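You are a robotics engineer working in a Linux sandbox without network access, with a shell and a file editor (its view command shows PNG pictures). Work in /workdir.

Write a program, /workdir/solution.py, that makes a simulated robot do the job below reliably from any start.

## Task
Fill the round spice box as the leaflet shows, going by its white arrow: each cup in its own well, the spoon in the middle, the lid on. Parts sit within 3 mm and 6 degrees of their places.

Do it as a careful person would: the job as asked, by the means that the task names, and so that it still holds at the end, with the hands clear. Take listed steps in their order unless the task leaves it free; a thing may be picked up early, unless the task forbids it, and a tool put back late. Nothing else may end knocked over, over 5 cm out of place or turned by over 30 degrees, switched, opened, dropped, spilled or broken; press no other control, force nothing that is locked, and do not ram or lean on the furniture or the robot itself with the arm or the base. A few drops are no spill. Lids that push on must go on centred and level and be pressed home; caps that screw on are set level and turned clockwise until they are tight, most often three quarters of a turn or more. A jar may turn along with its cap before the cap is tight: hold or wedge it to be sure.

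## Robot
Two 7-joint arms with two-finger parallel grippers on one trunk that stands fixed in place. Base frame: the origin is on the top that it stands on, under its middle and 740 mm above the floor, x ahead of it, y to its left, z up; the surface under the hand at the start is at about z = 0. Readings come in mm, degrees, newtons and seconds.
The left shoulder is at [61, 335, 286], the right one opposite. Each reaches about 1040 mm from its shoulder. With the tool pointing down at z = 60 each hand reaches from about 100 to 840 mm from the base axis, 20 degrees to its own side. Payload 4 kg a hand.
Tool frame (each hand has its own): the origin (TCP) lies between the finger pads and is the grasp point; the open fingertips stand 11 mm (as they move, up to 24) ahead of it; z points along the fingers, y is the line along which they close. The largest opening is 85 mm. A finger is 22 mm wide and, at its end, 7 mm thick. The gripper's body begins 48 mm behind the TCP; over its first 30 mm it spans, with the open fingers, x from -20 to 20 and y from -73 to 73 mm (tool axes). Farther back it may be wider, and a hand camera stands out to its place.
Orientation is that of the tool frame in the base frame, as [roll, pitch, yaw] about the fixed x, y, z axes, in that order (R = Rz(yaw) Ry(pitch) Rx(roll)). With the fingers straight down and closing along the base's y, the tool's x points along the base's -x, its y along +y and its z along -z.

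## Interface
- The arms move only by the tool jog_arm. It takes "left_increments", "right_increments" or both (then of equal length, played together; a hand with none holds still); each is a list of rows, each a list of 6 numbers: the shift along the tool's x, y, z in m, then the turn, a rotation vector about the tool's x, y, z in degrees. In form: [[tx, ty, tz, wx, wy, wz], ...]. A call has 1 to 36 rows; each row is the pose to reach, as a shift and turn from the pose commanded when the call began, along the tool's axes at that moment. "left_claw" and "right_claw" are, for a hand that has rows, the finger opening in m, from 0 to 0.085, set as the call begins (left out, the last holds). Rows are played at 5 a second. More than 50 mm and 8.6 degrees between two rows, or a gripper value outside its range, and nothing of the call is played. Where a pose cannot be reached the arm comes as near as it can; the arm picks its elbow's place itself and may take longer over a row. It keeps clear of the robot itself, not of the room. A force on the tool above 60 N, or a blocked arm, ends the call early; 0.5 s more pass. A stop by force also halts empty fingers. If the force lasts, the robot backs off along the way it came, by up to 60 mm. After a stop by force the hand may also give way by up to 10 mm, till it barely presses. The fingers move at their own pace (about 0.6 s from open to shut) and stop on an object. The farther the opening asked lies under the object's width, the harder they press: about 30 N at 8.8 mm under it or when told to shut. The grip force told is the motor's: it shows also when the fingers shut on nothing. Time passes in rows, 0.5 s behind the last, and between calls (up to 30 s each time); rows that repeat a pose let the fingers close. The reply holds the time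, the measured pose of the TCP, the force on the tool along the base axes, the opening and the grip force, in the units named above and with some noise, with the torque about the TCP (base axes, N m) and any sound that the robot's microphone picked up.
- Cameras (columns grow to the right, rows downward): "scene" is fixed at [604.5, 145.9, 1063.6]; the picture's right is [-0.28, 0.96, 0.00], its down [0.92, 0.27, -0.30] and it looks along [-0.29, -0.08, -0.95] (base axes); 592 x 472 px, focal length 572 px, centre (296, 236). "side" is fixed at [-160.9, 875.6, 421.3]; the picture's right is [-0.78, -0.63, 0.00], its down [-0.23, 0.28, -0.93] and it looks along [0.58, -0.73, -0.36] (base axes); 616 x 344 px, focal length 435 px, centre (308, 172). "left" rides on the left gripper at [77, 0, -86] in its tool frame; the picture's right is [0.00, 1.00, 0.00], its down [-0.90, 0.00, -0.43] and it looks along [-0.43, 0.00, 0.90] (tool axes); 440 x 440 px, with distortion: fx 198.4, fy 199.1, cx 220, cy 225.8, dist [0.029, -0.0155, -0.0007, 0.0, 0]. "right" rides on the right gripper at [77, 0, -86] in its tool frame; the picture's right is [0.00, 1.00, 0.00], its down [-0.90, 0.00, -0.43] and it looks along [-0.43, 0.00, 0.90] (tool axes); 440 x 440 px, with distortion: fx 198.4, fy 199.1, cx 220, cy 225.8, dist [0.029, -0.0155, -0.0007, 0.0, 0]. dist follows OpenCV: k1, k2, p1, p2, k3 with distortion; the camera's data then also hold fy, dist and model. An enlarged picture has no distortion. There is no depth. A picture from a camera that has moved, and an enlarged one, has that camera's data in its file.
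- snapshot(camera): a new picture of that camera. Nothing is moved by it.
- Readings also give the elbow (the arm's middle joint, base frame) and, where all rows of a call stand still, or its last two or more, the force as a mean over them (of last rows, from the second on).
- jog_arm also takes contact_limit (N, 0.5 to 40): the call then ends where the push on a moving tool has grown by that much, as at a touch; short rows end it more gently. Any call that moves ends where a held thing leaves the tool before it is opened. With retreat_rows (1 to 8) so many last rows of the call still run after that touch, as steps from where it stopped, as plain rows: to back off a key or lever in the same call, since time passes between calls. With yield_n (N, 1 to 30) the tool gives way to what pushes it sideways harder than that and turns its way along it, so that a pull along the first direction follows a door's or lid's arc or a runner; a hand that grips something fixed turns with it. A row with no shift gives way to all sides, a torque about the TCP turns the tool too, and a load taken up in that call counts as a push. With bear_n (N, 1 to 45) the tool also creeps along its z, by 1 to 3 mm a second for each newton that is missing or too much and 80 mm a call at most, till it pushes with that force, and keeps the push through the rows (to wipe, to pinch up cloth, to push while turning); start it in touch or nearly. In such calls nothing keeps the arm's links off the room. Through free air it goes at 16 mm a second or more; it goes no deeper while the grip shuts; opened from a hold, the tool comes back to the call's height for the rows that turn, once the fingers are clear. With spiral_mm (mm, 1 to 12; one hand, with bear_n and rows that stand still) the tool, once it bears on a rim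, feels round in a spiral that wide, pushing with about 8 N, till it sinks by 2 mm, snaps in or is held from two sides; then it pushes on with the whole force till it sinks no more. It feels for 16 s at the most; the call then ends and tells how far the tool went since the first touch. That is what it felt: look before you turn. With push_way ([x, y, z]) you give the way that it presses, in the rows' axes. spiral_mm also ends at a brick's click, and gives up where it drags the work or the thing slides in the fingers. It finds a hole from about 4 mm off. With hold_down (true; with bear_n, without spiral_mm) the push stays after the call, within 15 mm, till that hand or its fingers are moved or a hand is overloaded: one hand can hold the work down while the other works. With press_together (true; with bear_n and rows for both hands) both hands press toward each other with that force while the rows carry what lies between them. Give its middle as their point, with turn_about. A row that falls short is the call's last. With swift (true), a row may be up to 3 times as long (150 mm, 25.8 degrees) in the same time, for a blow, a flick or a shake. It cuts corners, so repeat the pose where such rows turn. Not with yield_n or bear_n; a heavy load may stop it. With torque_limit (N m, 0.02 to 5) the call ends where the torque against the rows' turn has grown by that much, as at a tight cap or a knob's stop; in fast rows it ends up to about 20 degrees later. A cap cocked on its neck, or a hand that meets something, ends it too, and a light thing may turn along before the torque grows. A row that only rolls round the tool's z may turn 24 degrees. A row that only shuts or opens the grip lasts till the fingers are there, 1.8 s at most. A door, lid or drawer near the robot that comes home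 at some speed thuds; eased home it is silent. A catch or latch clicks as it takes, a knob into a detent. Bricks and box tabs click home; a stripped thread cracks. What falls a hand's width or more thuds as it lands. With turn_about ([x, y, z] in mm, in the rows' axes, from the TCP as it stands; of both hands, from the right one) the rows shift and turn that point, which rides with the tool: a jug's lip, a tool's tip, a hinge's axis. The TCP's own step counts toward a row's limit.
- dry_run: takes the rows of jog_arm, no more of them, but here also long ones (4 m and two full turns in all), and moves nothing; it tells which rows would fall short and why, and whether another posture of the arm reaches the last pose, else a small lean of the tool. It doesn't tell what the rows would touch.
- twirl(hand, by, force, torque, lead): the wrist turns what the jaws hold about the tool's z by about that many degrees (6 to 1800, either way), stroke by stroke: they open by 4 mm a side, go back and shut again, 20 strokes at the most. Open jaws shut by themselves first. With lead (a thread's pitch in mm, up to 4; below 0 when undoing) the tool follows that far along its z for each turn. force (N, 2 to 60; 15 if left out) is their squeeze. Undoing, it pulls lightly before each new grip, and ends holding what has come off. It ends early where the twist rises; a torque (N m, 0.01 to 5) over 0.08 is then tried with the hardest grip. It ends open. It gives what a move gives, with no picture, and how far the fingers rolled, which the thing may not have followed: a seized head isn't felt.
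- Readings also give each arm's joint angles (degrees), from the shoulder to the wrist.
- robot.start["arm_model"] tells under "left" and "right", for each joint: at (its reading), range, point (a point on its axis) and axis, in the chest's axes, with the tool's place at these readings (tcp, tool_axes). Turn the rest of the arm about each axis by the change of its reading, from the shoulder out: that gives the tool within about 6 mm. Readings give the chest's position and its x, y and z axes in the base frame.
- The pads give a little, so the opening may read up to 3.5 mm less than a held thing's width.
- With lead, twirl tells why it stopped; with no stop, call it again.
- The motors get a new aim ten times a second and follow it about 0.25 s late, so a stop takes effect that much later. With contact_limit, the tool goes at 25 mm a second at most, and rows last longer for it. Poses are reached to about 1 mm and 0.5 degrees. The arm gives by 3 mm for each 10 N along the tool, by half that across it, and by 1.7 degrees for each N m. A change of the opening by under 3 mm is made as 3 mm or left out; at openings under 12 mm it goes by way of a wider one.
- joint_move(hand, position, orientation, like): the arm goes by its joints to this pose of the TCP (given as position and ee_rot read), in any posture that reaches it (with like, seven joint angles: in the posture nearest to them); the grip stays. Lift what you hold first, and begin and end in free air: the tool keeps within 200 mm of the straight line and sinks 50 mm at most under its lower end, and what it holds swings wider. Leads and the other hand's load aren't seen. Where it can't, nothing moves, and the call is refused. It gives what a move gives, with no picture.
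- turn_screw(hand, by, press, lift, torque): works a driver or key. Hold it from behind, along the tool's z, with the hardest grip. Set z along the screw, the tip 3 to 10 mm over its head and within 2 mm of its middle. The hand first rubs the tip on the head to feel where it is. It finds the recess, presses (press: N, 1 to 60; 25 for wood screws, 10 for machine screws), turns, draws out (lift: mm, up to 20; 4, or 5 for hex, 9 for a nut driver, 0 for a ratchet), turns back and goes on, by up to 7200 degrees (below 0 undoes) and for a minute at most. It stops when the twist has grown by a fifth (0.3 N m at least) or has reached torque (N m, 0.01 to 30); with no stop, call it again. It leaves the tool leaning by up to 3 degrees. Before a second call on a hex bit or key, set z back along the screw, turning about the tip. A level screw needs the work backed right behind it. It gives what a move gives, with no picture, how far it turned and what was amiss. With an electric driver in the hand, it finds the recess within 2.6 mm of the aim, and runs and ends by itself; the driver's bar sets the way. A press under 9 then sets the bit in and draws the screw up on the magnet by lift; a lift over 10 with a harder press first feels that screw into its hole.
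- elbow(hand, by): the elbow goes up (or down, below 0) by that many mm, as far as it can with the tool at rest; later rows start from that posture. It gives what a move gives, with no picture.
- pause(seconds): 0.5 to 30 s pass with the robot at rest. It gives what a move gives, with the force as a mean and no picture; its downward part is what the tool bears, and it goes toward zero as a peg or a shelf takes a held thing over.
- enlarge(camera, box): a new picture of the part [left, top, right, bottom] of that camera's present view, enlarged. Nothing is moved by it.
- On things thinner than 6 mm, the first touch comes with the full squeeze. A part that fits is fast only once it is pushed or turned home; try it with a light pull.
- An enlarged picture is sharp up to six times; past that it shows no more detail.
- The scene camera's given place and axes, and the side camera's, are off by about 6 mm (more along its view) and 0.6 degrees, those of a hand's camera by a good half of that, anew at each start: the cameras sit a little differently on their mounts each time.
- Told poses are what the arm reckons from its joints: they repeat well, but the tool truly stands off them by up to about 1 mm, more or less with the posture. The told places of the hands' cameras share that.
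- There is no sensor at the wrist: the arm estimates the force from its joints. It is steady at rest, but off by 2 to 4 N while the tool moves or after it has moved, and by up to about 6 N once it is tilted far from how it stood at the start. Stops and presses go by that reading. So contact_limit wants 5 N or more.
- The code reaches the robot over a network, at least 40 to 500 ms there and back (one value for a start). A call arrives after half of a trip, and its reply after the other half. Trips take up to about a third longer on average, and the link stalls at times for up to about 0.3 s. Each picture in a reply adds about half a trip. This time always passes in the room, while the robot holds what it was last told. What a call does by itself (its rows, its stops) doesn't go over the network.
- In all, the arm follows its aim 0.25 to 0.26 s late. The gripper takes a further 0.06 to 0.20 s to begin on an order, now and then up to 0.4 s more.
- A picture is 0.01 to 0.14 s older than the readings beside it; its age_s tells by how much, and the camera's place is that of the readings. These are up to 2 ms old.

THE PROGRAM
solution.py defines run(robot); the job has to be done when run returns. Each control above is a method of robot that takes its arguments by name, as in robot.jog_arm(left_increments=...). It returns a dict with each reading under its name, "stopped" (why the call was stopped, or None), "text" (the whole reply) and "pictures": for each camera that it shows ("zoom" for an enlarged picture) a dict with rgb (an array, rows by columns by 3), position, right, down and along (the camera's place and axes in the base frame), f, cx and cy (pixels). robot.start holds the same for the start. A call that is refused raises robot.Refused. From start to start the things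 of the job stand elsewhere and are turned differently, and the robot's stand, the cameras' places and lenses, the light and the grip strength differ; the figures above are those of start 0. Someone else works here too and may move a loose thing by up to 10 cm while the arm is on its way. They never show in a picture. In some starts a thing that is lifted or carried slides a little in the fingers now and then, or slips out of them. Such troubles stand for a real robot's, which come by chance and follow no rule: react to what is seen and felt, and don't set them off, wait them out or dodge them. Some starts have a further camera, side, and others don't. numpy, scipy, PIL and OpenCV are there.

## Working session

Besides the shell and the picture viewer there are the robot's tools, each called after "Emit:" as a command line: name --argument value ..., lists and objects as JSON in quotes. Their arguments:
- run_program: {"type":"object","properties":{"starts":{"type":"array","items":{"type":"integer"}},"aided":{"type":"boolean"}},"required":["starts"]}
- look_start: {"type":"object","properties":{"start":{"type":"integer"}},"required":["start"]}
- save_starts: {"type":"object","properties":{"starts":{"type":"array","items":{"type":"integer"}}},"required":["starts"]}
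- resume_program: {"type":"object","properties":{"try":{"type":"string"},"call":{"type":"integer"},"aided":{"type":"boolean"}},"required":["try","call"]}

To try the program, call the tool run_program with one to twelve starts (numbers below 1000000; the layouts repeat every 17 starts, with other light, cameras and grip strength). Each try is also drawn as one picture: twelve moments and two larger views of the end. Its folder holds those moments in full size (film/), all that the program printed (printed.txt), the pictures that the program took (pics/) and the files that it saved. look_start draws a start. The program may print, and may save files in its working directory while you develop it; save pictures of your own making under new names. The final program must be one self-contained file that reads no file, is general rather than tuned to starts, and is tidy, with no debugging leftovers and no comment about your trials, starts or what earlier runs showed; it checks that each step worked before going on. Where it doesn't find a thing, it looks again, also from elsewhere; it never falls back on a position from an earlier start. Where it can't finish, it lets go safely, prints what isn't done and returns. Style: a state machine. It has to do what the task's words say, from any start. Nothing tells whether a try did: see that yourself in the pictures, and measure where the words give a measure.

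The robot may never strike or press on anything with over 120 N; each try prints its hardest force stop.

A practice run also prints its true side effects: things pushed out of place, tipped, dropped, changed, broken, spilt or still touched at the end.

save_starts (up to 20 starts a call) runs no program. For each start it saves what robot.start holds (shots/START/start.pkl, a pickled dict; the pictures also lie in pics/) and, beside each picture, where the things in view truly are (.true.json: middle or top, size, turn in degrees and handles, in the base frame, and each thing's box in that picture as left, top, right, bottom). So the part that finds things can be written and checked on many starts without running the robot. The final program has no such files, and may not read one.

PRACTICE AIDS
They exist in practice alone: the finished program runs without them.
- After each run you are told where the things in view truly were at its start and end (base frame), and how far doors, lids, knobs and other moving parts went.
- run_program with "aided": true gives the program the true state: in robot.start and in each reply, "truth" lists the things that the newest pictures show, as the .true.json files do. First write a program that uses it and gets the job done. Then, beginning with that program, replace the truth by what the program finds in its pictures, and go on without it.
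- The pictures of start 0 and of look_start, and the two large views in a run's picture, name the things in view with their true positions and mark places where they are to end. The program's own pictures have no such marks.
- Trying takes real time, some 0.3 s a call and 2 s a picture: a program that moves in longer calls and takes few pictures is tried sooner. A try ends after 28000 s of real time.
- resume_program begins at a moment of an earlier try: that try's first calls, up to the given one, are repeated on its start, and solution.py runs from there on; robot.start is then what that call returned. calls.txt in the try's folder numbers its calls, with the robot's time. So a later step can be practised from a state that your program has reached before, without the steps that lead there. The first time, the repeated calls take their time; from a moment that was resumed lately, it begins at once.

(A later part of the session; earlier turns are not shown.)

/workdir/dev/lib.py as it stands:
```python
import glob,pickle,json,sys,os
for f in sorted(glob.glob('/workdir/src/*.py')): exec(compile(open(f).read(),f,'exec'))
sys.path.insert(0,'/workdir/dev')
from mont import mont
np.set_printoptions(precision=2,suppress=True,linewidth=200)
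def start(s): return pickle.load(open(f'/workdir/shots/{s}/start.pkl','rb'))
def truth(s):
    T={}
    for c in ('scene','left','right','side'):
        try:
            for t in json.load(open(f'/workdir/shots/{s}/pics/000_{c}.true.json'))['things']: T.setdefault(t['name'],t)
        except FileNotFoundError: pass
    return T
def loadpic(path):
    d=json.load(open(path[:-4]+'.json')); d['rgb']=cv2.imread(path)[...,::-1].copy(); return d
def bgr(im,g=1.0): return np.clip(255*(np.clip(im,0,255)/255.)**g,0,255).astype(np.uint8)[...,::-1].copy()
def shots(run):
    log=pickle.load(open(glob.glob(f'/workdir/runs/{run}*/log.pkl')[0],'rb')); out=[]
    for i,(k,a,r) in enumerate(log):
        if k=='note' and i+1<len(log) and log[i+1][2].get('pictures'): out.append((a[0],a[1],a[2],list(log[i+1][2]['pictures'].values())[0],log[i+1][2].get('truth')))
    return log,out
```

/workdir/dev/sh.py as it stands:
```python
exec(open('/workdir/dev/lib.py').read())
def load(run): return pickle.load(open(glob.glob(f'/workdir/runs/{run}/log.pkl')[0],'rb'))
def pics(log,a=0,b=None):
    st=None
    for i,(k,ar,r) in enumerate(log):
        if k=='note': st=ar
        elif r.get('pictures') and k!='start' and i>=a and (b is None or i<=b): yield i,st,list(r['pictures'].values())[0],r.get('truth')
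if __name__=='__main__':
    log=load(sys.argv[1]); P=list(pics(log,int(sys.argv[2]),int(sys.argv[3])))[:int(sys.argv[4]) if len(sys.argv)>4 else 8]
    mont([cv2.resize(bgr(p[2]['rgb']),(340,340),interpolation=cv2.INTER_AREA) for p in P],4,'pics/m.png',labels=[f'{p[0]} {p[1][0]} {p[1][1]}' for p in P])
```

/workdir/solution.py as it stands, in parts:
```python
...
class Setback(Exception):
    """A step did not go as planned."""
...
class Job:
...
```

```bash
cd /workdir; export OMP_NUM_THREADS=1; python dev/sh.py 040_start406 536 582 8
```

```text
(no output)
```

View /workdir/pics/m.png

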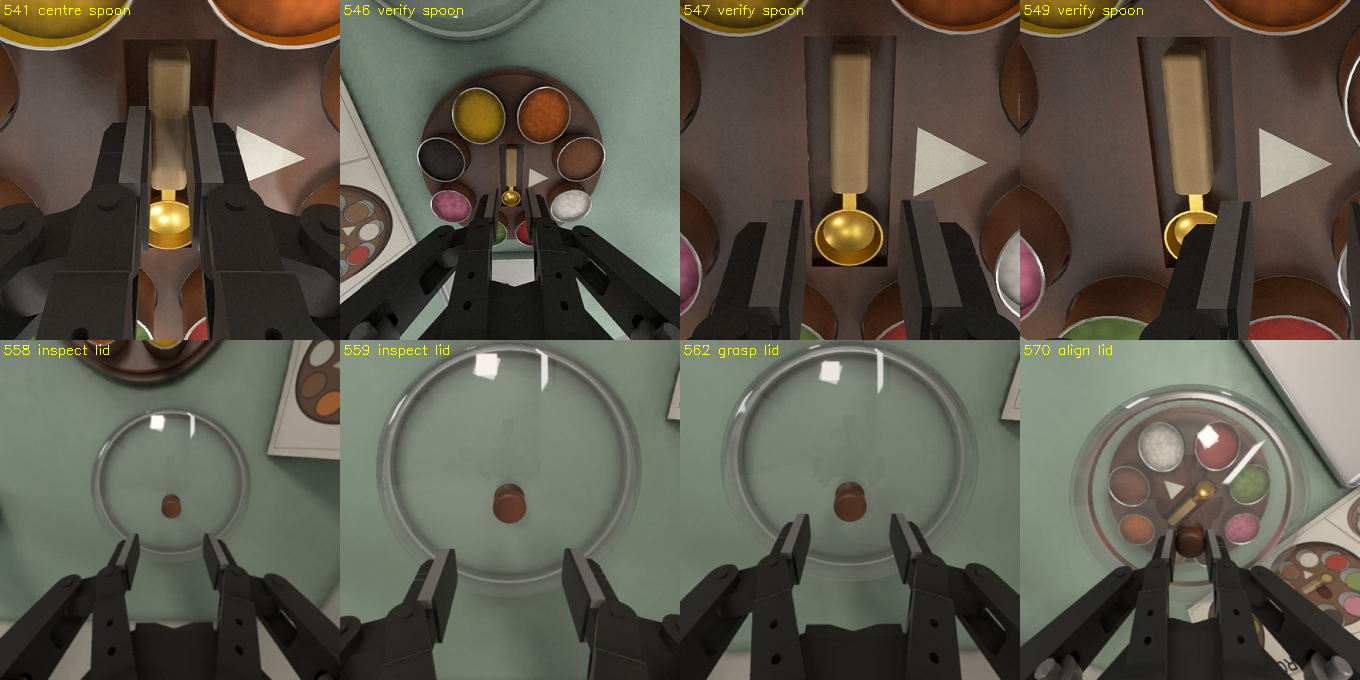

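```bash
cd /workdir; cat > dev/inj_verify.py <<'EOF'

def inject():
    """Fails the first check of the spoon, the lid and the last cup."""
    plain = Job.examine; done = set()
    def examine(self, part):
        found = plain(self, part)
        if sys._getframe(1).f_code.co_name == 'verify' and part.name in ('spoon', 'lid', 'chilli') and part.name not in done and found:
            done.add(part.name); self.bench.loose[part.name] = found
            raise Setback('injected: it does not sit well')
        return found
    Job.examine = examine
EOF
cat src/*.py dev/trace.py dev/inj_verify.py > solution.py
```

```text
(no output)
```

Emit:
run_program --starts '[412,414]' --aided true

```text
start 412: the program ran to its end; ended at 625 s after 342 calls; force stops 0; side effects: none; picture: runs/041_start412/film.png
truly, at the start (base frame, mm): spice box middle [372.0, -49.0, 10.0], turned -95.0 degrees; turmeric cup middle [138.0, 134.0, 16.0], turned -60.0 degrees; clove cup middle [470.0, 304.0, 20.0], turned -90.0 degrees; rose petal cup middle [164.0, 254.0, 16.0], turned -98.0 degrees; cardamom cup middle [405.0, 304.0, 20.0], turned -94.0 degrees; chilli cup middle [470.0, 222.0, 20.0], turned -90.0 degrees; rock sugar cup middle [312.0, 195.0, 20.0], turned -103.0 degrees; cinnamon cup middle [388.0, 140.0, 20.0], turned -90.0 degrees; dried peel cup middle [470.0, 140.0, 20.0], turned -90.0 degrees; spice spoon middle [388.0, 222.0, 18.0], turned -90.0 degrees; clear lid middle [371.0, -311.0, 31.0], turned -95.0 degrees; spice box leaflet middle [620.0, -48.0, 133.0], turned -90.0 degrees; cup tray middle [388.0, 222.0, 7.0], turned -90.0 degrees; napkin middle [315.0, 443.0, 20.0], its own corners [[324.0, 457.0, 1.0], [218.0, 387.0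, 3.0], [215.0, 483.0, 8.0], [319.0, 418.0, 54.0]], 19% lying open
truly, at the end (base frame, mm): spice box middle [372.0, -49.0, 10.0], turned -95.0 degrees; turmeric cup middle [395.0, -123.0, 24.0], turned 46.0 degrees; clove cup middle [440.0, -85.0, 24.0], turned -126.0 degrees; rose petal cup middle [445.0, -25.0, 24.0], turned 58.0 degrees; cardamom cup middle [407.0, 20.0, 24.0], turned -124.0 degrees; chilli cup middle [347.0, 25.0, 24.0], turned -94.0 degrees; rock sugar cup middle [302.0, -13.0, 24.0], turned -147.0 degrees; cinnamon cup middle [297.0, -72.0, 24.0], turned -92.0 degrees; dried peel cup middle [336.0, -118.0, 24.0], turned -130.0 degrees; spice spoon middle [372.0, -50.0, 22.0], turned -95.0 degrees; clear lid middle [372.0, -49.0, 43.0], turned -47.0 degrees; napkin middle [315.0, 443.0, 20.0], its own corners [[324.0, 457.0, 1.0], [218.0, 387.0, 3.0], [215.0, 483.0, 8.0], [319.0, 418.0, 54.0]], 19% lying open; cup tray middle [388.0, 222.0, 7.0], turned -90.0 degrees
rose petal: the fingers did not get hold of it
chilli: injected: it does not sit well
spoon: injected: it does not sit well
lid: injected: it does not sit well
The box is filled and its lid is on.

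start 414: the program ran to its end; ended at 660 s after 339 calls; force stops 0; side effects: none; picture: runs/041_start414/film.png
truly, at the start (base frame, mm): spice box middle [374.0, -144.0, 10.0], turned -49.0 degrees; turmeric cup middle [-16.0, -101.0, 16.0], turned 115.0 degrees; clove cup middle [188.0, 194.0, 20.0], turned -45.0 degrees; rose petal cup middle [-106.0, 14.0, 16.0], turned -35.0 degrees; cardamom cup middle [130.0, 136.0, 20.0], turned -45.0 degrees; chilli cup middle [247.0, 148.0, 20.0], turned -28.0 degrees; rock sugar cup middle [130.0, 20.0, 20.0], turned -45.0 degrees; cinnamon cup middle [246.0, 20.0, 20.0], turned -45.0 degrees; dried peel cup middle [304.0, 78.0, 20.0], turned -45.0 degrees; spice spoon middle [188.0, 78.0, 18.0], turned -45.0 degrees; clear lid middle [570.0, -304.0, 31.0], turned -45.0 degrees; spice box leaflet middle [543.0, 51.0, 133.0], turned -45.0 degrees; cup tray middle [188.0, 78.0, 7.0], turned -45.0 degrees
truly, at the end (base frame, mm): spice box middle [373.0, -144.0, 10.0], turned -49.0 degrees; turmeric cup middle [443.0, -180.0, 24.0], turned 12.0 degrees; clove cup middle [448.0, -121.0, 24.0], turned -31.0 degrees; rose petal cup middle [409.0, -75.0, 24.0], turned -25.0 degrees; cardamom cup middle [350.0, -70.0, 24.0], turned -11.0 degrees; chilli cup middle [304.0, -109.0, 24.0], turned 48.0 degrees; rock sugar cup middle [299.0, -168.0, 24.0], turned -131.0 degrees; cinnamon cup middle [338.0, -214.0, 24.0], turned -49.0 degrees; dried peel cup middle [398.0, -218.0, 24.0], turned -87.0 degrees; spice spoon middle [373.0, -145.0, 22.0], turned -49.0 degrees; clear lid middle [373.0, -144.0, 43.0], turned -18.0 degrees
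rose petal: the right arm has no clear way
chilli: injected: it does not sit well
spoon: injected: it does not sit well
lid: injected: it does not sit well
The box is filled and its lid is on.
```

```bash
cd /workdir; cat src/*.py > solution.py; cp solution.py solution_v6.py; grep -vE "fit_box|held at|measure at" runs/041_start412/out.txt | grep -B3 -A4 "did not get hold" | cut -c1-140; awk 'length>120' solution.py | wc -l; grep -nE "dbg|pickle|open\(|inject|truth" solution.py
```

```text
57 t=99 cpu=0.8 rose petal approach [168.2 250.1  38.8 142.2  22. ] lean 22 CUP crowd 5 cost 143
60 t=99 cpu=0.6 rose petal inspect [164.  253.4   0.7] yaw -139 pitch 0
63 t=108 cpu=0.1 rose petal grasp 
!! rose petal: the fingers did not get hold of it
69 t=110 cpu=0.5 rose petal recover 
73 t=114 cpu=0.9 rose petal approach [146.  271.5  39.3 130.   32. ] lean 32 CUP crowd 8 cost 126
76 t=114 cpu=0.5 rose petal inspect [141.4 277.    0.8] yaw -114 pitch 0
79 t=124 cpu=0.1 rose petal grasp 
0
```

Emit:
run_program --starts '[138,139,140,141,142,143,144,145,146,147,148,149]'

```text
start 138: the program ran to its end; ended at 512 s after 246 calls; force stops 0; side effects: none; picture: runs/042_start138/film.png
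truly, at the start (base frame, mm): spice box middle [348.0, -49.0, 10.0], turned -96.0 degrees; turmeric cup middle [116.0, 227.0, 16.0], turned 167.0 degrees; clove cup middle [470.0, 304.0, 20.0], turned -90.0 degrees; rose petal cup middle [196.0, 335.0, 16.0], turned -81.0 degrees; cardamom cup middle [399.0, 319.0, 20.0], turned 128.0 degrees; chilli cup middle [470.0, 222.0, 20.0], turned -90.0 degrees; rock sugar cup middle [306.0, 222.0, 20.0], turned -90.0 degrees; cinnamon cup middle [388.0, 140.0, 20.0], turned -90.0 degrees; dried peel cup middle [459.0, 149.0, 20.0], turned 2.0 degrees; spice spoon middle [388.0, 222.0, 18.0], turned -90.0 degrees; clear lid middle [378.0, -313.0, 31.0], turned -95.0 degrees; spice box leaflet middle [625.0, -67.0, 133.0], turned -89.0 degrees; cup tray middle [388.0, 222.0, 7.0], turned -90.0 degrees; napkin middle [315.0, 443.0, 20.0], its own corners [[324.0, 457.0, 1.0], [218.0, 387.0, 3.0], [215.0, 483.0, 8.0], [319.0, 418.0, 54.0]], 19% lying open
truly, at the end (base frame, mm): spice box middle [348.0, -49.0, 10.0], turned -96.0 degrees; turmeric cup middle [370.0, -125.0, 24.0], turned -97.0 degrees; clove cup middle [417.0, -87.0, 24.0], turned -98.0 degrees; rose petal cup middle [423.0, -28.0, 24.0], turned -96.0 degrees; cardamom cup middle [386.0, 19.0, 24.0], turned 81.0 degrees; chilli cup middle [326.0, 25.0, 24.0], turned -88.0 degrees; rock sugar cup middle [280.0, -11.0, 24.0], turned -133.0 degrees; cinnamon cup middle [273.0, -70.0, 24.0], turned -92.0 degrees; dried peel cup middle [311.0, -118.0, 24.0], turned -38.0 degrees; spice spoon middle [349.0, -48.0, 22.0], turned -96.0 degrees; clear lid middle [348.0, -50.0, 43.0], turned -49.0 degrees; napkin middle [315.0, 443.0, 20.0], its own corners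 [[324.0, 457.0, 1.0], [218.0, 387.0, 3.0], [215.0, 483.0, 8.0], [319.0, 418.0, 54.0]], 19% lying open; cup tray middle [388.0, 222.0, 7.0], turned -90.0 degrees
The box is filled and its lid is on.

start 139: the program ran to its end; ended at 485 s after 245 calls; force stops 0; side effects: none; picture: runs/042_start139/film.png
truly, at the start (base frame, mm): spice box middle [356.0, -60.0, 10.0], turned -90.0 degrees; turmeric cup middle [294.0, 140.0, 20.0], turned -113.0 degrees; clove cup middle [470.0, 304.0, 20.0], turned -90.0 degrees; rose petal cup middle [171.0, 363.0, 16.0], turned 0.0 degrees; cardamom cup middle [356.0, 310.0, 20.0], turned 162.0 degrees; chilli cup middle [442.0, 238.0, 20.0], turned 76.0 degrees; rock sugar cup middle [306.0, 222.0, 20.0], turned -90.0 degrees; cinnamon cup middle [388.0, 140.0, 20.0], turned -90.0 degrees; dried peel cup middle [470.0, 140.0, 20.0], turned -90.0 degrees; spice spoon middle [388.0, 222.0, 18.0], turned -90.0 degrees; clear lid middle [390.0, -309.0, 31.0], turned -92.0 degrees; spice box leaflet middle [634.0, -24.0, 133.0], turned -90.0 degrees; cup tray middle [388.0, 222.0, 7.0], turned -90.0 degrees; napkin middle [315.0, 443.0, 20.0], its own corners [[324.0, 457.0, 1.0], [218.0, 387.0, 3.0], [215.0, 483.0, 8.0], [319.0, 418.0, 54.0]], 19% lying open
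truly, at the end (base frame, mm): spice box middle [356.0, -60.0, 10.0], turned -90.0 degrees; turmeric cup middle [386.0, -132.0, 24.0], turned -144.0 degrees; clove cup middle [428.0, -90.0, 24.0], turned -96.0 degrees; rose petal cup middle [428.0, -30.0, 24.0], turned 105.0 degrees; cardamom cup middle [385.0, 13.0, 24.0], turned 123.0 degrees; chilli cup middle [325.0, 12.0, 24.0], turned 89.0 degrees; rock sugar cup middle [284.0, -30.0, 24.0], turned -152.0 degrees; cinnamon cup middle [284.0, -89.0, 24.0], turned -174.0 degrees; dried peel cup middle [326.0, -132.0, 24.0], turned -130.0 degrees; spice spoon middle [357.0, -59.0, 22.0], turned -90.0 degrees; clear lid middle [355.0, -60.0, 43.0], turned -44.0 degrees; napkin middle [315.0, 443.0, 20.0], its own corners [[324.0, 457.0, 1.0], [218.0, 387.0, 3.0], [215.0, 483.0, 8.0], [319.0, 418.0, 54.0]], 19% lying open; cup tray middle [388.0, 222.0, 7.0], turned -90.0 degrees
The box is filled and its lid is on.

start 140: the program ran to its end; ended at 450 s after 236 calls; force stops 0; side effects: none; picture: runs/042_start140/film.png
truly, at the start (base frame, mm): spice box middle [372.0, -49.0, 10.0], turned -95.0 degrees; turmeric cup middle [138.0, 134.0, 16.0], turned -60.0 degrees; clove cup middle [470.0, 304.0, 20.0], turned -90.0 degrees; rose petal cup middle [164.0, 254.0, 16.0], turned -98.0 degrees; cardamom cup middle [405.0, 304.0, 20.0], turned -94.0 degrees; chilli cup middle [470.0, 222.0, 20.0], turned -90.0 degrees; rock sugar cup middle [312.0, 195.0, 20.0], turned -103.0 degrees; cinnamon cup middle [388.0, 140.0, 20.0], turned -90.0 degrees; dried peel cup middle [470.0, 140.0, 20.0], turned -90.0 degrees; spice spoon middle [388.0, 222.0, 18.0], turned -90.0 degrees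; clear lid middle [371.0, -311.0, 31.0], turned -95.0 degrees; spice box leaflet middle [620.0, -48.0, 133.0], turned -90.0 degrees; cup tray middle [388.0, 222.0, 7.0], turned -90.0 degrees; napkin middle [315.0, 443.0, 20.0], its own corners [[324.0, 457.0, 1.0], [218.0, 387.0, 3.0], [215.0, 483.0, 8.0], [319.0, 418.0, 54.0]], 19% lying open
truly, at the end (base frame, mm): spice box middle [372.0, -49.0, 10.0], turned -95.0 degrees; turmeric cup middle [396.0, -124.0, 24.0], turned 46.0 degrees; clove cup middle [441.0, -85.0, 24.0], turned -106.0 degrees; rose petal cup middle [447.0, -25.0, 24.0], turned 62.0 degrees; cardamom cup middle [408.0, 20.0, 24.0], turned -124.0 degrees; chilli cup middle [348.0, 25.0, 24.0], turned -88.0 degrees; rock sugar cup middle [302.0, -13.0, 24.0], turned -147.0 degrees; cinnamon cup middle [297.0, -73.0, 24.0], turned -92.0 degrees; dried peel cup middle [337.0, -119.0, 24.0], turned -119.0 degrees; spice spoon middle [372.0, -49.0, 22.0], turned -95.0 degrees; clear lid middle [371.0, -49.0, 43.0], turned -48.0 degrees; napkin middle [315.0, 443.0, 20.0], its own corners [[324.0, 457.0, 1.0], [218.0, 387.0, 3.0], [215.0, 483.0, 8.0], [319.0, 418.0, 54.0]], 19% lying open; cup tray middle [388.0, 222.0, 7.0], turned -90.0 degrees
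The box is filled and its lid is on.

start 141: the program ran to its end; ended at 545 s after 239 calls; force stops 0; side effects: none; picture: runs/042_start141/film.png
truly, at the start (base frame, mm): spice box middle [377.0, -48.0, 10.0], turned -88.0 degrees; turmeric cup middle [170.0, 120.0, 16.0], turned -54.0 degrees; clove cup middle [470.0, 304.0, 20.0], turned -90.0 degrees; rose petal cup middle [177.0, 315.0, 16.0], turned 73.0 degrees; cardamom cup middle [388.0, 304.0, 20.0], turned -90.0 degrees; chilli cup middle [439.0, 230.0, 20.0], turned -90.0 degrees; rock sugar cup middle [306.0, 222.0, 20.0], turned -90.0 degrees; cinnamon cup middle [400.0, 132.0, 20.0], turned 148.0 degrees; dried peel cup middle [470.0, 140.0, 20.0], turned -90.0 degrees; spice spoon middle [388.0, 222.0, 18.0], turned -90.0 degrees; clear lid middle [359.0, -317.0, 31.0], turned -87.0 degrees; napkin middle [315.0, 443.0, 20.0], its own corners [[324.0, 457.0, 1.0], [218.0, 387.0, 3.0], [215.0, 483.0, 8.0], [319.0, 418.0, 54.0]], 19% lying open; cup tray middle [388.0, 222.0, 7.0], turned -90.0 degrees; spice box leaflet middle [620.0, -48.0, 133.0], turned -90.0 degrees
truly, at the end (base frame, mm): spice box middle [377.0, -49.0, 10.0], turned -88.0 degrees; turmeric cup middle [410.0, -119.0, 24.0], turned 41.0 degrees; clove cup middle [450.0, -75.0, 24.0], turned -106.0 degrees; rose petal cup middle [447.0, -16.0, 24.0], turned -159.0 degrees; cardamom cup middle [404.0, 25.0, 24.0], turned -124.0 degrees; chilli cup middle [344.0, 22.0, 24.0], turned -76.0 degrees; rock sugar cup middle [303.0, -21.0, 24.0], turned -132.0 degrees; cinnamon cup middle [306.0, -81.0, 24.0], turned 148.0 degrees; dried peel cup middle [350.0, -122.0, 24.0], turned -110.0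 degrees; spice spoon middle [377.0, -48.0, 22.0], turned -87.0 degrees; clear lid middle [377.0, -48.0, 43.0], turned -41.0 degrees; napkin middle [315.0, 443.0, 20.0], its own corners [[324.0, 457.0, 1.0], [218.0, 387.0, 3.0], [215.0, 483.0, 8.0], [319.0, 418.0, 54.0]], 19% lying open; cup tray middle [388.0, 222.0, 7.0], turned -90.0 degrees
The box is filled and its lid is on.

start 142: the program ran to its end; ended at 190 s after 89 calls; force stops 0; side effects: none; picture: runs/042_start142/film.png
truly, at the start (base frame, mm): spice box middle [374.0, -144.0, 10.0], turned -49.0 degrees; turmeric cup middle [-16.0, -101.0, 16.0], turned 115.0 degrees; clove cup middle [188.0, 194.0, 20.0], turned -45.0 degrees; rose petal cup middle [-106.0, 14.0, 16.0], turned -35.0 degrees; cardamom cup middle [130.0, 136.0, 20.0], turned -45.0 degrees; chilli cup middle [247.0, 148.0, 20.0], turned -28.0 degrees; rock sugar cup middle [130.0, 20.0, 20.0], turned -45.0 degrees; cinnamon cup middle [246.0, 20.0, 20.0], turned -45.0 degrees; dried peel cup middle [304.0, 78.0, 20.0], turned -45.0 degrees; spice spoon middle [188.0, 78.0, 18.0], turned -45.0 degrees; clear lid middle [570.0, -304.0, 31.0], turned -45.0 degrees; spice box leaflet middle [543.0, 51.0, 133.0], turned -45.0 degrees; cup tray middle [188.0, 78.0, 7.0], turned -45.0 degrees
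truly, at the end (base frame, mm): spice box middle [374.0, -144.0, 10.0], turned -49.0 degrees; turmeric cup middle [-16.0, -101.0, 16.0], turned 115.0 degrees; clove cup middle [188.0, 194.0, 20.0], turned -45.0 degrees; rose petal cup middle [-106.0, 14.0, 16.0], turned -35.0 degrees; cardamom cup middle [349.0, -71.0, 24.0], turned -5.0 degrees; chilli cup middle [247.0, 148.0, 20.0], turned -28.0 degrees; rock sugar cup middle [130.0, 20.0, 20.0], turned -45.0 degrees; cinnamon cup middle [246.0, 20.0, 20.0], turned -45.0 degrees; dried peel cup middle [304.0, 78.0, 20.0], turned -45.0 degrees; spice spoon middle [188.0, 78.0, 18.0], turned -45.0 degrees; clear lid middle [570.0, -304.0, 31.0], turned -45.0 degrees
.0) /io/opencv/modules/imgproc/src/imgwarp.cpp:1703: error: (-215:Assertion failed) !_map1.empty() in function 'remap'

rose petal: OpenCV(4.12.0) /io/opencv/modules/imgproc/src/imgwarp.cpp:1703: error: (-215:Assertion failed) !_map1.empty() in function 'remap'

rose petal: OpenCV(4.12.0) /io/opencv/modules/imgproc/src/imgwarp.cpp:1703: error: (-215:Assertion failed) !_map1.empty() in function 'remap'

rose petal: OpenCV(4.12.0) /io/opencv/modules/imgproc/src/imgwarp.cpp:1703: error: (-215:Assertion failed) !_map1.empty() in function 'remap'

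rose petal: OpenCV(4.12.0) /io/opencv/modules/imgproc/src/imgwarp.cpp:1703: error: (-215:Assertion failed) !_map1.empty() in function 'remap'

rose petal: OpenCV(4.12.0) /io/opencv/modules/imgproc/src/imgwarp.cpp:1703: error: (-215:Assertion failed) !_map1.empty() in function 'remap'

rose petal: OpenCV(4.12.0) /io/opencv/modules/imgproc/src/imgwarp.cpp:1703: error: (-215:Assertion failed) !_map1.empty() in function 'remap'

rose petal: OpenCV(4.12.0) /io/opencv/modules/imgproc/src/imgwarp.cpp:1703: error: (-215:Assertion failed) !_map1.empty() in function 'remap'

rose petal: OpenCV(4.12.0) /io/opencv/modules/imgproc/src/imgwarp.cpp:1703: error: (-215:Assertion failed) !_map1.empty() in function 'remap'

rose petal: OpenCV(4.12.0) /io/opencv/modules/imgproc/src/imgwarp.cpp:1703: error: (-215:Assertion failed) !_map1.empty() in function 'remap'

rose petal: OpenCV(4.12.0) /io/opencv/modules/imgproc/src/imgwarp.cpp:1703: error: (-215:Assertion failed) !_map1.empty() in function 'remap'

rose petal: OpenCV(4.12.0) /io/opencv/modules/imgproc/src/imgwarp.cpp:1703: error: (-215:Assertion failed) !_map1.empty() in function 'remap'

rose petal: OpenCV(4.12.0) /io/opencv/modules/imgproc/src/imgwarp.cpp:1703: error: (-215:Assertion failed) !_map1.empty() in function 'remap'

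rose petal: OpenCV(4.12.0) /io/opencv/modules/imgproc/src/imgwarp.cpp:1703: error: (-215:Assertion failed) !_map1.empty() in function 'remap'

rose petal: OpenCV(4.12.0) /io/opencv/modules/imgproc/src/imgwarp.cpp:1703: error: (-215:Assertion failed) !_map1.empty() in function 'remap'

rose petal: OpenCV(4.12.0) /io/opencv/modules/imgproc/src/imgwarp.cpp:1703: error: (-215:Assertion failed) !_map1.empty() in function 'remap'

rose petal: OpenCV(4.12.0) /io/opencv/modules/imgproc/src/imgwarp.cpp:1703: error: (-215:Assertion failed) !_map1.empty() in function 'remap'

Not done: rose petal, clove, turmeric, dried peel, cinnamon, rock sugar, chilli, spoon, lid

start 143: the program ran to its end; ended at 451 s after 243 calls; force stops 0; side effects: none; picture: runs/042_start143/film.png
truly, at the start (base frame, mm): spice box middle [374.0, -53.0, 10.0], turned -97.0 degrees; turmeric cup middle [306.0, 140.0, 20.0], turned -90.0 degrees; clove cup middle [470.0, 304.0, 20.0], turned -90.0 degrees; rose petal cup middle [177.0, 357.0, 16.0], turned -173.0 degrees; cardamom cup middle [388.0, 304.0, 20.0], turned -90.0 degrees; chilli cup middle [470.0, 222.0, 20.0], turned -90.0 degrees; rock sugar cup middle [298.0, 270.0, 20.0], turned -150.0 degrees; cinnamon cup middle [404.0, 125.0, 20.0], turned -11.0 degrees; dried peel cup middle [470.0, 140.0, 20.0], turned -90.0 degrees; spice spoon middle [388.0, 222.0, 18.0], turned -90.0 degrees; clear lid middle [386.0, -316.0, 31.0], turned -88.0 degrees; spice box leaflet middle [632.0, -29.0, 133.0], turned -90.0 degrees; napkin middle [315.0, 443.0, 20.0], its own corners [[324.0, 457.0, 1.0], [218.0, 387.0, 3.0], [215.0, 483.0, 8.0], [319.0, 418.0, 54.0]], 19% lying open; cup tray middle [388.0, 222.0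, 7.0], turned -90.0 degrees
truly, at the end (base frame, mm): spice box middle [374.0, -54.0, 10.0], turned -97.0 degrees; turmeric cup middle [395.0, -128.0, 24.0], turned -112.0 degrees; clove cup middle [442.0, -92.0, 24.0], turned -118.0 degrees; rose petal cup middle [449.0, -32.0, 24.0], turned -54.0 degrees; cardamom cup middle [412.0, 15.0, 24.0], turned -126.0 degrees; chilli cup middle [352.0, 21.0, 24.0], turned -178.0 degrees; rock sugar cup middle [306.0, -16.0, 24.0], turned 152.0 degrees; cinnamon cup middle [299.0, -75.0, 24.0], turned -11.0 degrees; dried peel cup middle [336.0, -122.0, 24.0], turned -130.0 degrees; spice spoon middle [374.0, -53.0, 22.0], turned -97.0 degrees; clear lid middle [373.0, -53.0, 43.0], turned -42.0 degrees; napkin middle [315.0, 443.0, 20.0], its own corners [[324.0, 457.0, 1.0], [218.0, 387.0, 3.0], [215.0, 483.0, 8.0], [319.0, 418.0, 54.0]], 19% lying open; cup tray middle [388.0, 222.0, 7.0], turned -90.0 degrees
The box is filled and its lid is on.

start 144: the program ran to its end; ended at 524 s after 242 calls; force stops 0; side effects: none; picture: runs/042_start144/film.png
truly, at the start (base frame, mm): spice box middle [356.0, -75.0, 10.0], turned -90.0 degrees; turmeric cup middle [153.0, 259.0, 16.0], turned -34.0 degrees; clove cup middle [465.0, 316.0, 20.0], turned -91.0 degrees; rose petal cup middle [301.0, 318.0, 20.0], turned -91.0 degrees; cardamom cup middle [383.0, 317.0, 20.0], turned -91.0 degrees; chilli cup middle [464.0, 234.0, 20.0], turned -91.0 degrees; rock sugar cup middle [300.0, 236.0, 20.0], turned -91.0 degrees; cinnamon cup middle [382.0, 139.0, 20.0], turned -144.0 degrees; dried peel cup middle [463.0, 152.0, 20.0], turned -91.0 degrees; spice spoon middle [382.0,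 235.0, 18.0], turned -91.0 degrees; clear lid middle [388.0, -318.0, 31.0], turned -90.0 degrees; cup tray middle [382.0, 235.0, 7.0], turned -91.0 degrees; spice box leaflet middle [631.0, -33.0, 133.0], turned -91.0 degrees; napkin middle [315.0, 443.0, 20.0], its own corners [[324.0, 457.0, 1.0], [218.0, 387.0, 3.0], [215.0, 483.0, 8.0], [319.0, 418.0, 54.0]], 19% lying open
truly, at the end (base frame, mm): spice box middle [357.0, -75.0, 10.0], turned -90.0 degrees; turmeric cup middle [386.0, -147.0, 24.0], turned 54.0 degrees; clove cup middle [428.0, -106.0, 24.0], turned -96.0 degrees; rose petal cup middle [428.0, -45.0, 24.0], turned -104.0 degrees; cardamom cup middle [386.0, -3.0, 24.0], turned -127.0 degrees; chilli cup middle [327.0, -3.0, 24.0], turned -147.0 degrees; rock sugar cup middle [285.0, -45.0, 24.0], turned -9.0 degrees; cinnamon cup middle [284.0, -104.0, 24.0], turned 143.0 degrees; dried peel cup middle [327.0, -147.0, 24.0], turned -143.0 degrees; spice spoon middle [356.0, -75.0, 22.0], turned -90.0 degrees; clear lid middle [356.0, -75.0, 43.0], turned -44.0 degrees; napkin middle [315.0, 443.0, 20.0], its own corners [[324.0, 457.0, 1.0], [218.0, 387.0, 3.0], [215.0, 483.0, 8.0], [319.0, 418.0, 54.0]], 19% lying open; cup tray middle [382.0, 235.0, 7.0], turned -91.0 degrees
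The box is filled and its lid is on.

start 145: the program ran to its end; ended at 674 s after 295 calls; force stops 0; side effects: none; picture: runs/042_start145/film.png
truly, at the start (base frame, mm): spice box middle [303.0, -107.0, 10.0], turned -86.0 degrees; turmeric cup middle [36.0, 199.0, 16.0], turned 86.0 degrees; clove cup middle [416.0, 248.0, 20.0], turned -91.0 degrees; rose petal cup middle [175.0, 254.0, 16.0], turned -133.0 degrees; cardamom cup middle [352.0, 246.0, 20.0], turned 3.0 degrees; chilli cup middle [414.0, 166.0, 20.0], turned -91.0 degrees; rock sugar cup middle [274.0, 160.0, 20.0], turned 146.0 degrees; cinnamon cup middle [331.0, 85.0, 20.0], turned -91.0 degrees; dried peel cup middle [421.0, 67.0, 20.0], turned -162.0 degrees; spice spoon middle [332.0, 167.0, 18.0], turned -91.0 degrees; clear lid middle [338.0, -368.0, 31.0], turned -90.0 degrees; spice box leaflet middle [575.0, -84.0, 133.0], turned -90.0 degrees; cup tray middle [332.0, 167.0, 7.0], turned -91.0 degrees; napkin middle [265.0, 393.0, 20.0], its own corners [[274.0, 407.0, 1.0], [168.0, 337.0, 3.0], [165.0, 433.0, 8.0], [269.0, 368.0, 54.0]], 19% lying open
truly, at the end (base frame, mm): spice box middle [303.0, -107.0, 10.0], turned -86.0 degrees; turmeric cup middle [338.0, -177.0, 24.0], turned -162.0 degrees; clove cup middle [376.0, -132.0, 24.0], turned -103.0 degrees; rose petal cup middle [372.0, -73.0, 24.0], turned -117.0 degrees; cardamom cup middle [328.0, -34.0, 24.0], turned -25.0 degrees; chilli cup middle [268.0, -38.0, 24.0], turned -157.0 degrees; rock sugar cup middle [229.0, -83.0, 24.0], turned -172.0 degrees; cinnamon cup middle [233.0, -143.0, 24.0], turned -57.0 degrees; dried peel cup middle [278.0, -181.0, 24.0], turned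 -165.0 degrees; spice spoon middle [303.0, -108.0, 22.0], turned -86.0 degrees; clear lid middle [303.0, -108.0, 43.0], turned -18.0 degrees; napkin middle [265.0, 393.0, 20.0], its own corners [[274.0, 407.0, 1.0], [168.0, 337.0, 3.0], [165.0, 433.0, 8.0], [269.0, 368.0, 54.0]], 19% lying open; cup tray middle [333.0, 167.0, 7.0], turned -91.0 degrees
clove: stopped in row 4 (left hand): the held thing left the tool; the commanded pose is now the measured one
turmeric: stopped in row 11 (left hand): the held thing left the tool; the commanded pose is now the measured one
lid: it has been moved
The box is filled and its lid is on.

start 146: the program ran to its end; ended at 452 s after 246 calls; force stops 0; side effects: none; picture: runs/042_start146/film.png
truly, at the start (base frame, mm): spice box middle [302.0, -145.0, 10.0], turned -92.0 degrees; turmeric cup middle [256.0, 40.0, 20.0], turned -90.0 degrees; clove cup middle [420.0, 204.0, 20.0], turned -90.0 degrees; rose petal cup middle [162.0, 191.0, 16.0], turned -29.0 degrees; cardamom cup middle [339.0, 219.0, 20.0], turned -93.0 degrees; chilli cup middle [420.0, 122.0, 20.0], turned -90.0 degrees; rock sugar cup middle [177.0, 95.0, 16.0], turned -67.0 degrees; cinnamon cup middle [338.0, 40.0, 20.0], turned -90.0 degrees; dried peel cup middle [420.0, 40.0, 20.0], turned -90.0 degrees; spice spoon middle [338.0, 122.0, 18.0], turned -90.0 degrees; clear lid middle [324.0, -405.0, 31.0], turned -91.0 degrees; spice box leaflet middle [570.0, -148.0, 133.0], turned -90.0 degrees; cup tray middle [338.0, 122.0, 7.0], turned -90.0 degrees; napkin middle [265.0, 343.0, 20.0], its own corners [[274.0, 357.0, 1.0], [168.0, 287.0, 3.0], [165.0, 383.0, 8.0], [269.0, 318.0, 54.0]], 19% lying open
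truly, at the end (base frame, mm): spice box middle [302.0, -145.0, 10.0], turned -92.0 degrees; turmeric cup middle [330.0, -218.0, 24.0], turned -59.0 degrees; clove cup middle [373.0, -178.0, 24.0], turned -98.0 degrees; rose petal cup middle [376.0, -118.0, 24.0], turned -15.0 degrees; cardamom cup middle [335.0, -73.0, 24.0], turned -118.0 degrees; chilli cup middle [276.0, -71.0, 24.0], turned -86.0 degrees; rock sugar cup middle [232.0, -112.0, 24.0], turned -63.0 degrees; cinnamon cup middle [229.0, -172.0, 24.0], turned -44.0 degrees; dried peel cup middle [271.0, -216.0, 24.0], turned 62.0 degrees; spice spoon middle [303.0, -144.0, 22.0], turned -92.0 degrees; clear lid middle [302.0, -145.0, 43.0], turned -24.0 degrees; napkin middle [265.0, 343.0, 20.0], its own corners [[274.0, 357.0, 1.0], [168.0, 287.0, 3.0], [165.0, 383.0, 8.0], [269.0, 318.0, 54.0]], 19% lying open; cup tray middle [338.0, 122.0, 7.0], turned -90.0 degrees
turmeric: it has been moved
The box is filled and its lid is on.

start 147: the program ran to its end; ended at 476 s after 253 calls; force stops 0; side effects: none; picture: runs/042_start147/film.png
truly, at the start (base frame, mm): spice box middle [358.0, 58.0, 10.0], turned -86.0 degrees; turmeric cup middle [306.0, 240.0, 20.0], turned -90.0 degrees; clove cup middle [470.0, 404.0, 20.0], turned -90.0 degrees; rose petal cup middle [128.0, 455.0, 16.0], turned 115.0 degrees; cardamom cup middle [388.0, 404.0, 20.0], turned -90.0 degrees; chilli cup middle [470.0, 322.0, 20.0], turned -90.0 degrees; rock sugar cup middle [306.0, 372.0, 20.0], turned 176.0 degrees; cinnamon cup middle [388.0, 240.0, 20.0], turned -90.0 degrees; dried peel cup middle [470.0, 240.0, 20.0], turned -90.0 degrees; spice spoon middle [388.0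, 322.0, 18.0], turned -90.0 degrees; clear lid middle [379.0, -212.0, 31.0], turned -81.0 degrees; napkin middle [315.0, 543.0, 20.0], its own corners [[324.0, 557.0, 1.0], [218.0, 487.0, 3.0], [215.0, 583.0, 8.0], [319.0, 518.0, 54.0]], 19% lying open; spice box leaflet middle [621.0, 36.0, 133.0], turned -90.0 degrees; cup tray middle [388.0, 322.0, 7.0], turned -90.0 degrees
truly, at the end (base frame, mm): spice box middle [358.0, 58.0, 10.0], turned -86.0 degrees; turmeric cup middle [393.0, -12.0, 24.0], turned -148.0 degrees; clove cup middle [432.0, 34.0, 24.0], turned -136.0 degrees; rose petal cup middle [428.0, 93.0, 24.0], turned 36.0 degrees; cardamom cup middle [382.0, 132.0, 24.0], turned -138.0 degrees; chilli cup middle [323.0, 128.0, 24.0], turned -106.0 degrees; rock sugar cup middle [284.0, 82.0, 24.0], turned 107.0 degrees; cinnamon cup middle [288.0, 23.0, 24.0], turned -175.0 degrees; dried peel cup middle [333.0, -16.0, 24.0], turned -130.0 degrees; spice spoon middle [358.0, 58.0, 22.0], turned -87.0 degrees; clear lid middle [358.0, 58.0, 43.0], turned -47.0 degrees; napkin middle [315.0, 543.0, 20.0], its own corners [[324.0, 557.0, 1.0], [218.0, 487.0, 3.0], [215.0, 583.0, 8.0], [319.0, 518.0, 54.0]], 19% lying open; cup tray middle [388.0, 322.0, 7.0], turned -90.0 degrees
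turmeric: stopped in row 6 (left hand): the held thing left the tool; the commanded pose is now the measured one
The box is filled and its lid is on.

start 148: the program ran to its end; ended at 567 s after 247 calls; force stops 0; side effects: none; picture: runs/042_start148/film.png
truly, at the start (base frame, mm): spice box middle [374.0, -51.0, 10.0], turned -85.0 degrees; turmeric cup middle [212.0, 179.0, 16.0], turned -154.0 degrees; clove cup middle [470.0, 304.0, 20.0], turned -90.0 degrees; rose petal cup middle [306.0, 304.0, 20.0], turned -90.0 degrees; cardamom cup middle [388.0, 304.0, 20.0], turned -90.0 degrees; chilli cup middle [485.0, 209.0, 20.0], turned -161.0 degrees; rock sugar cup middle [174.0, 258.0, 16.0], turned -160.0 degrees; cinnamon cup middle [388.0, 140.0, 20.0], turned -90.0 degrees; dried peel cup middle [470.0, 140.0, 20.0], turned -90.0 degrees; spice spoon middle [388.0, 222.0, 18.0], turned -90.0 degrees; clear lid middle [394.0, -314.0, 31.0], turned -92.0 degrees; spice box leaflet middle [627.0, -59.0, 133.0], turned -89.0 degrees; cup tray middle [388.0, 222.0, 7.0], turned -90.0 degrees; napkin middle [315.0, 443.0, 20.0], its own corners [[324.0, 457.0, 1.0], [218.0, 387.0, 3.0], [215.0, 483.0, 8.0], [319.0, 418.0, 54.0]], 19% lying open
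truly, at the end (base frame, mm): spice box middle [375.0, -53.0, 10.0], turned -85.0 degrees; turmeric cup middle [411.0, -122.0, 24.0], turned -66.0 degrees; clove cup middle [449.0, -76.0, 24.0], turned -95.0 degrees; rose petal cup middle [444.0, -17.0, 24.0], turned -104.0 degrees; cardamom cup middle [398.0, 22.0, 24.0], turned -124.0 degrees; chilli cup middle [339.0, 16.0, 24.0], turned -157.0 degrees; rock sugar cup middle [300.0, -30.0, 24.0], turned 157.0 degrees; cinnamon cup middle [306.0, -89.0, 24.0], turned -173.0 degrees; dried peel cup middle [351.0, -128.0, 24.0], turned -129.0 degrees; spice spoon middle [374.0, -53.0, 22.0], turned -85.0 degrees; clear lid middle [374.0, -52.0, 43.0], turned -46.0 degrees; napkin middle [315.0, 443.0, 20.0], its own corners [[324.0, 457.0, 1.0], [218.0, 387.0, 3.0], [215.0, 483.0, 8.0], [319.0, 418.0, 54.0]], 19% lying open; cup tray middle [388.0, 222.0, 7.0], turned -90.0 degrees
rock sugar: it did not go all the way down
The box is filled and its lid is on.

start 149: the program ran to its end; ended at 490 s after 248 calls; force stops 0; side effects: none; picture: runs/042_start149/film.png
truly, at the start (base frame, mm): spice box middle [318.0, -2.0, 10.0], turned -89.0 degrees; turmeric cup middle [256.0, 190.0, 20.0], turned -90.0 degrees; clove cup middle [420.0, 354.0, 20.0], turned -90.0 degrees; rose petal cup middle [256.0, 354.0, 20.0], turned -90.0 degrees; cardamom cup middle [338.0, 354.0, 20.0], turned -90.0 degrees; chilli cup middle [395.0, 287.0, 20.0], turned 105.0 degrees; rock sugar cup middle [269.0, 282.0, 20.0], turned 148.0 degrees; cinnamon cup middle [338.0, 190.0, 20.0], turned -90.0 degrees; dried peel cup middle [420.0, 190.0, 20.0], turned -90.0 degrees; spice spoon middle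 [338.0, 272.0, 18.0], turned -90.0 degrees; clear lid middle [319.0, -257.0, 31.0], turned -90.0 degrees; spice box leaflet middle [570.0, 2.0, 133.0], turned -90.0 degrees; napkin middle [265.0, 493.0, 20.0], its own corners [[274.0, 507.0, 1.0], [168.0, 437.0, 3.0], [165.0, 533.0, 8.0], [269.0, 468.0, 54.0]], 19% lying open; cup tray middle [338.0, 272.0, 7.0], turned -90.0 degrees; letter p tile middle [486.0, 519.0, -159.0], turned -90.0 degrees; letter h tile middle [548.0, 519.0, -159.0], turned -90.0 degrees
truly, at the end (base frame, mm): spice box middle [318.0, -2.0, 10.0], turned -89.0 degrees; turmeric cup middle [349.0, -74.0, 24.0], turned -25.0 degrees; clove cup middle [391.0, -31.0, 24.0], turned -96.0 degrees; rose petal cup middle [390.0, 28.0, 24.0], turned -106.0 degrees; cardamom cup middle [348.0, 70.0, 24.0], turned -137.0 degrees; chilli cup middle [288.0, 69.0, 24.0], turned 109.0 degrees; rock sugar cup middle [246.0, 26.0, 24.0], turned 89.0 degrees; cinnamon cup middle [247.0, -33.0, 24.0], turned -174.0 degrees; dried peel cup middle [289.0, -75.0, 24.0], turned -120.0 degrees; spice spoon middle [318.0, -2.0, 22.0], turned -90.0 degrees; clear lid middle [318.0, -2.0, 43.0], turned -52.0 degrees; napkin middle [265.0, 493.0, 20.0], its own corners [[274.0, 507.0, 1.0], [168.0, 437.0, 3.0], [165.0, 533.0, 8.0], [269.0, 468.0, 54.0]], 19% lying open; cup tray middle [338.0, 272.0, 7.0], turned -90.0 degrees
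rock sugar: it has been moved
The box is filled and its lid is on.
```

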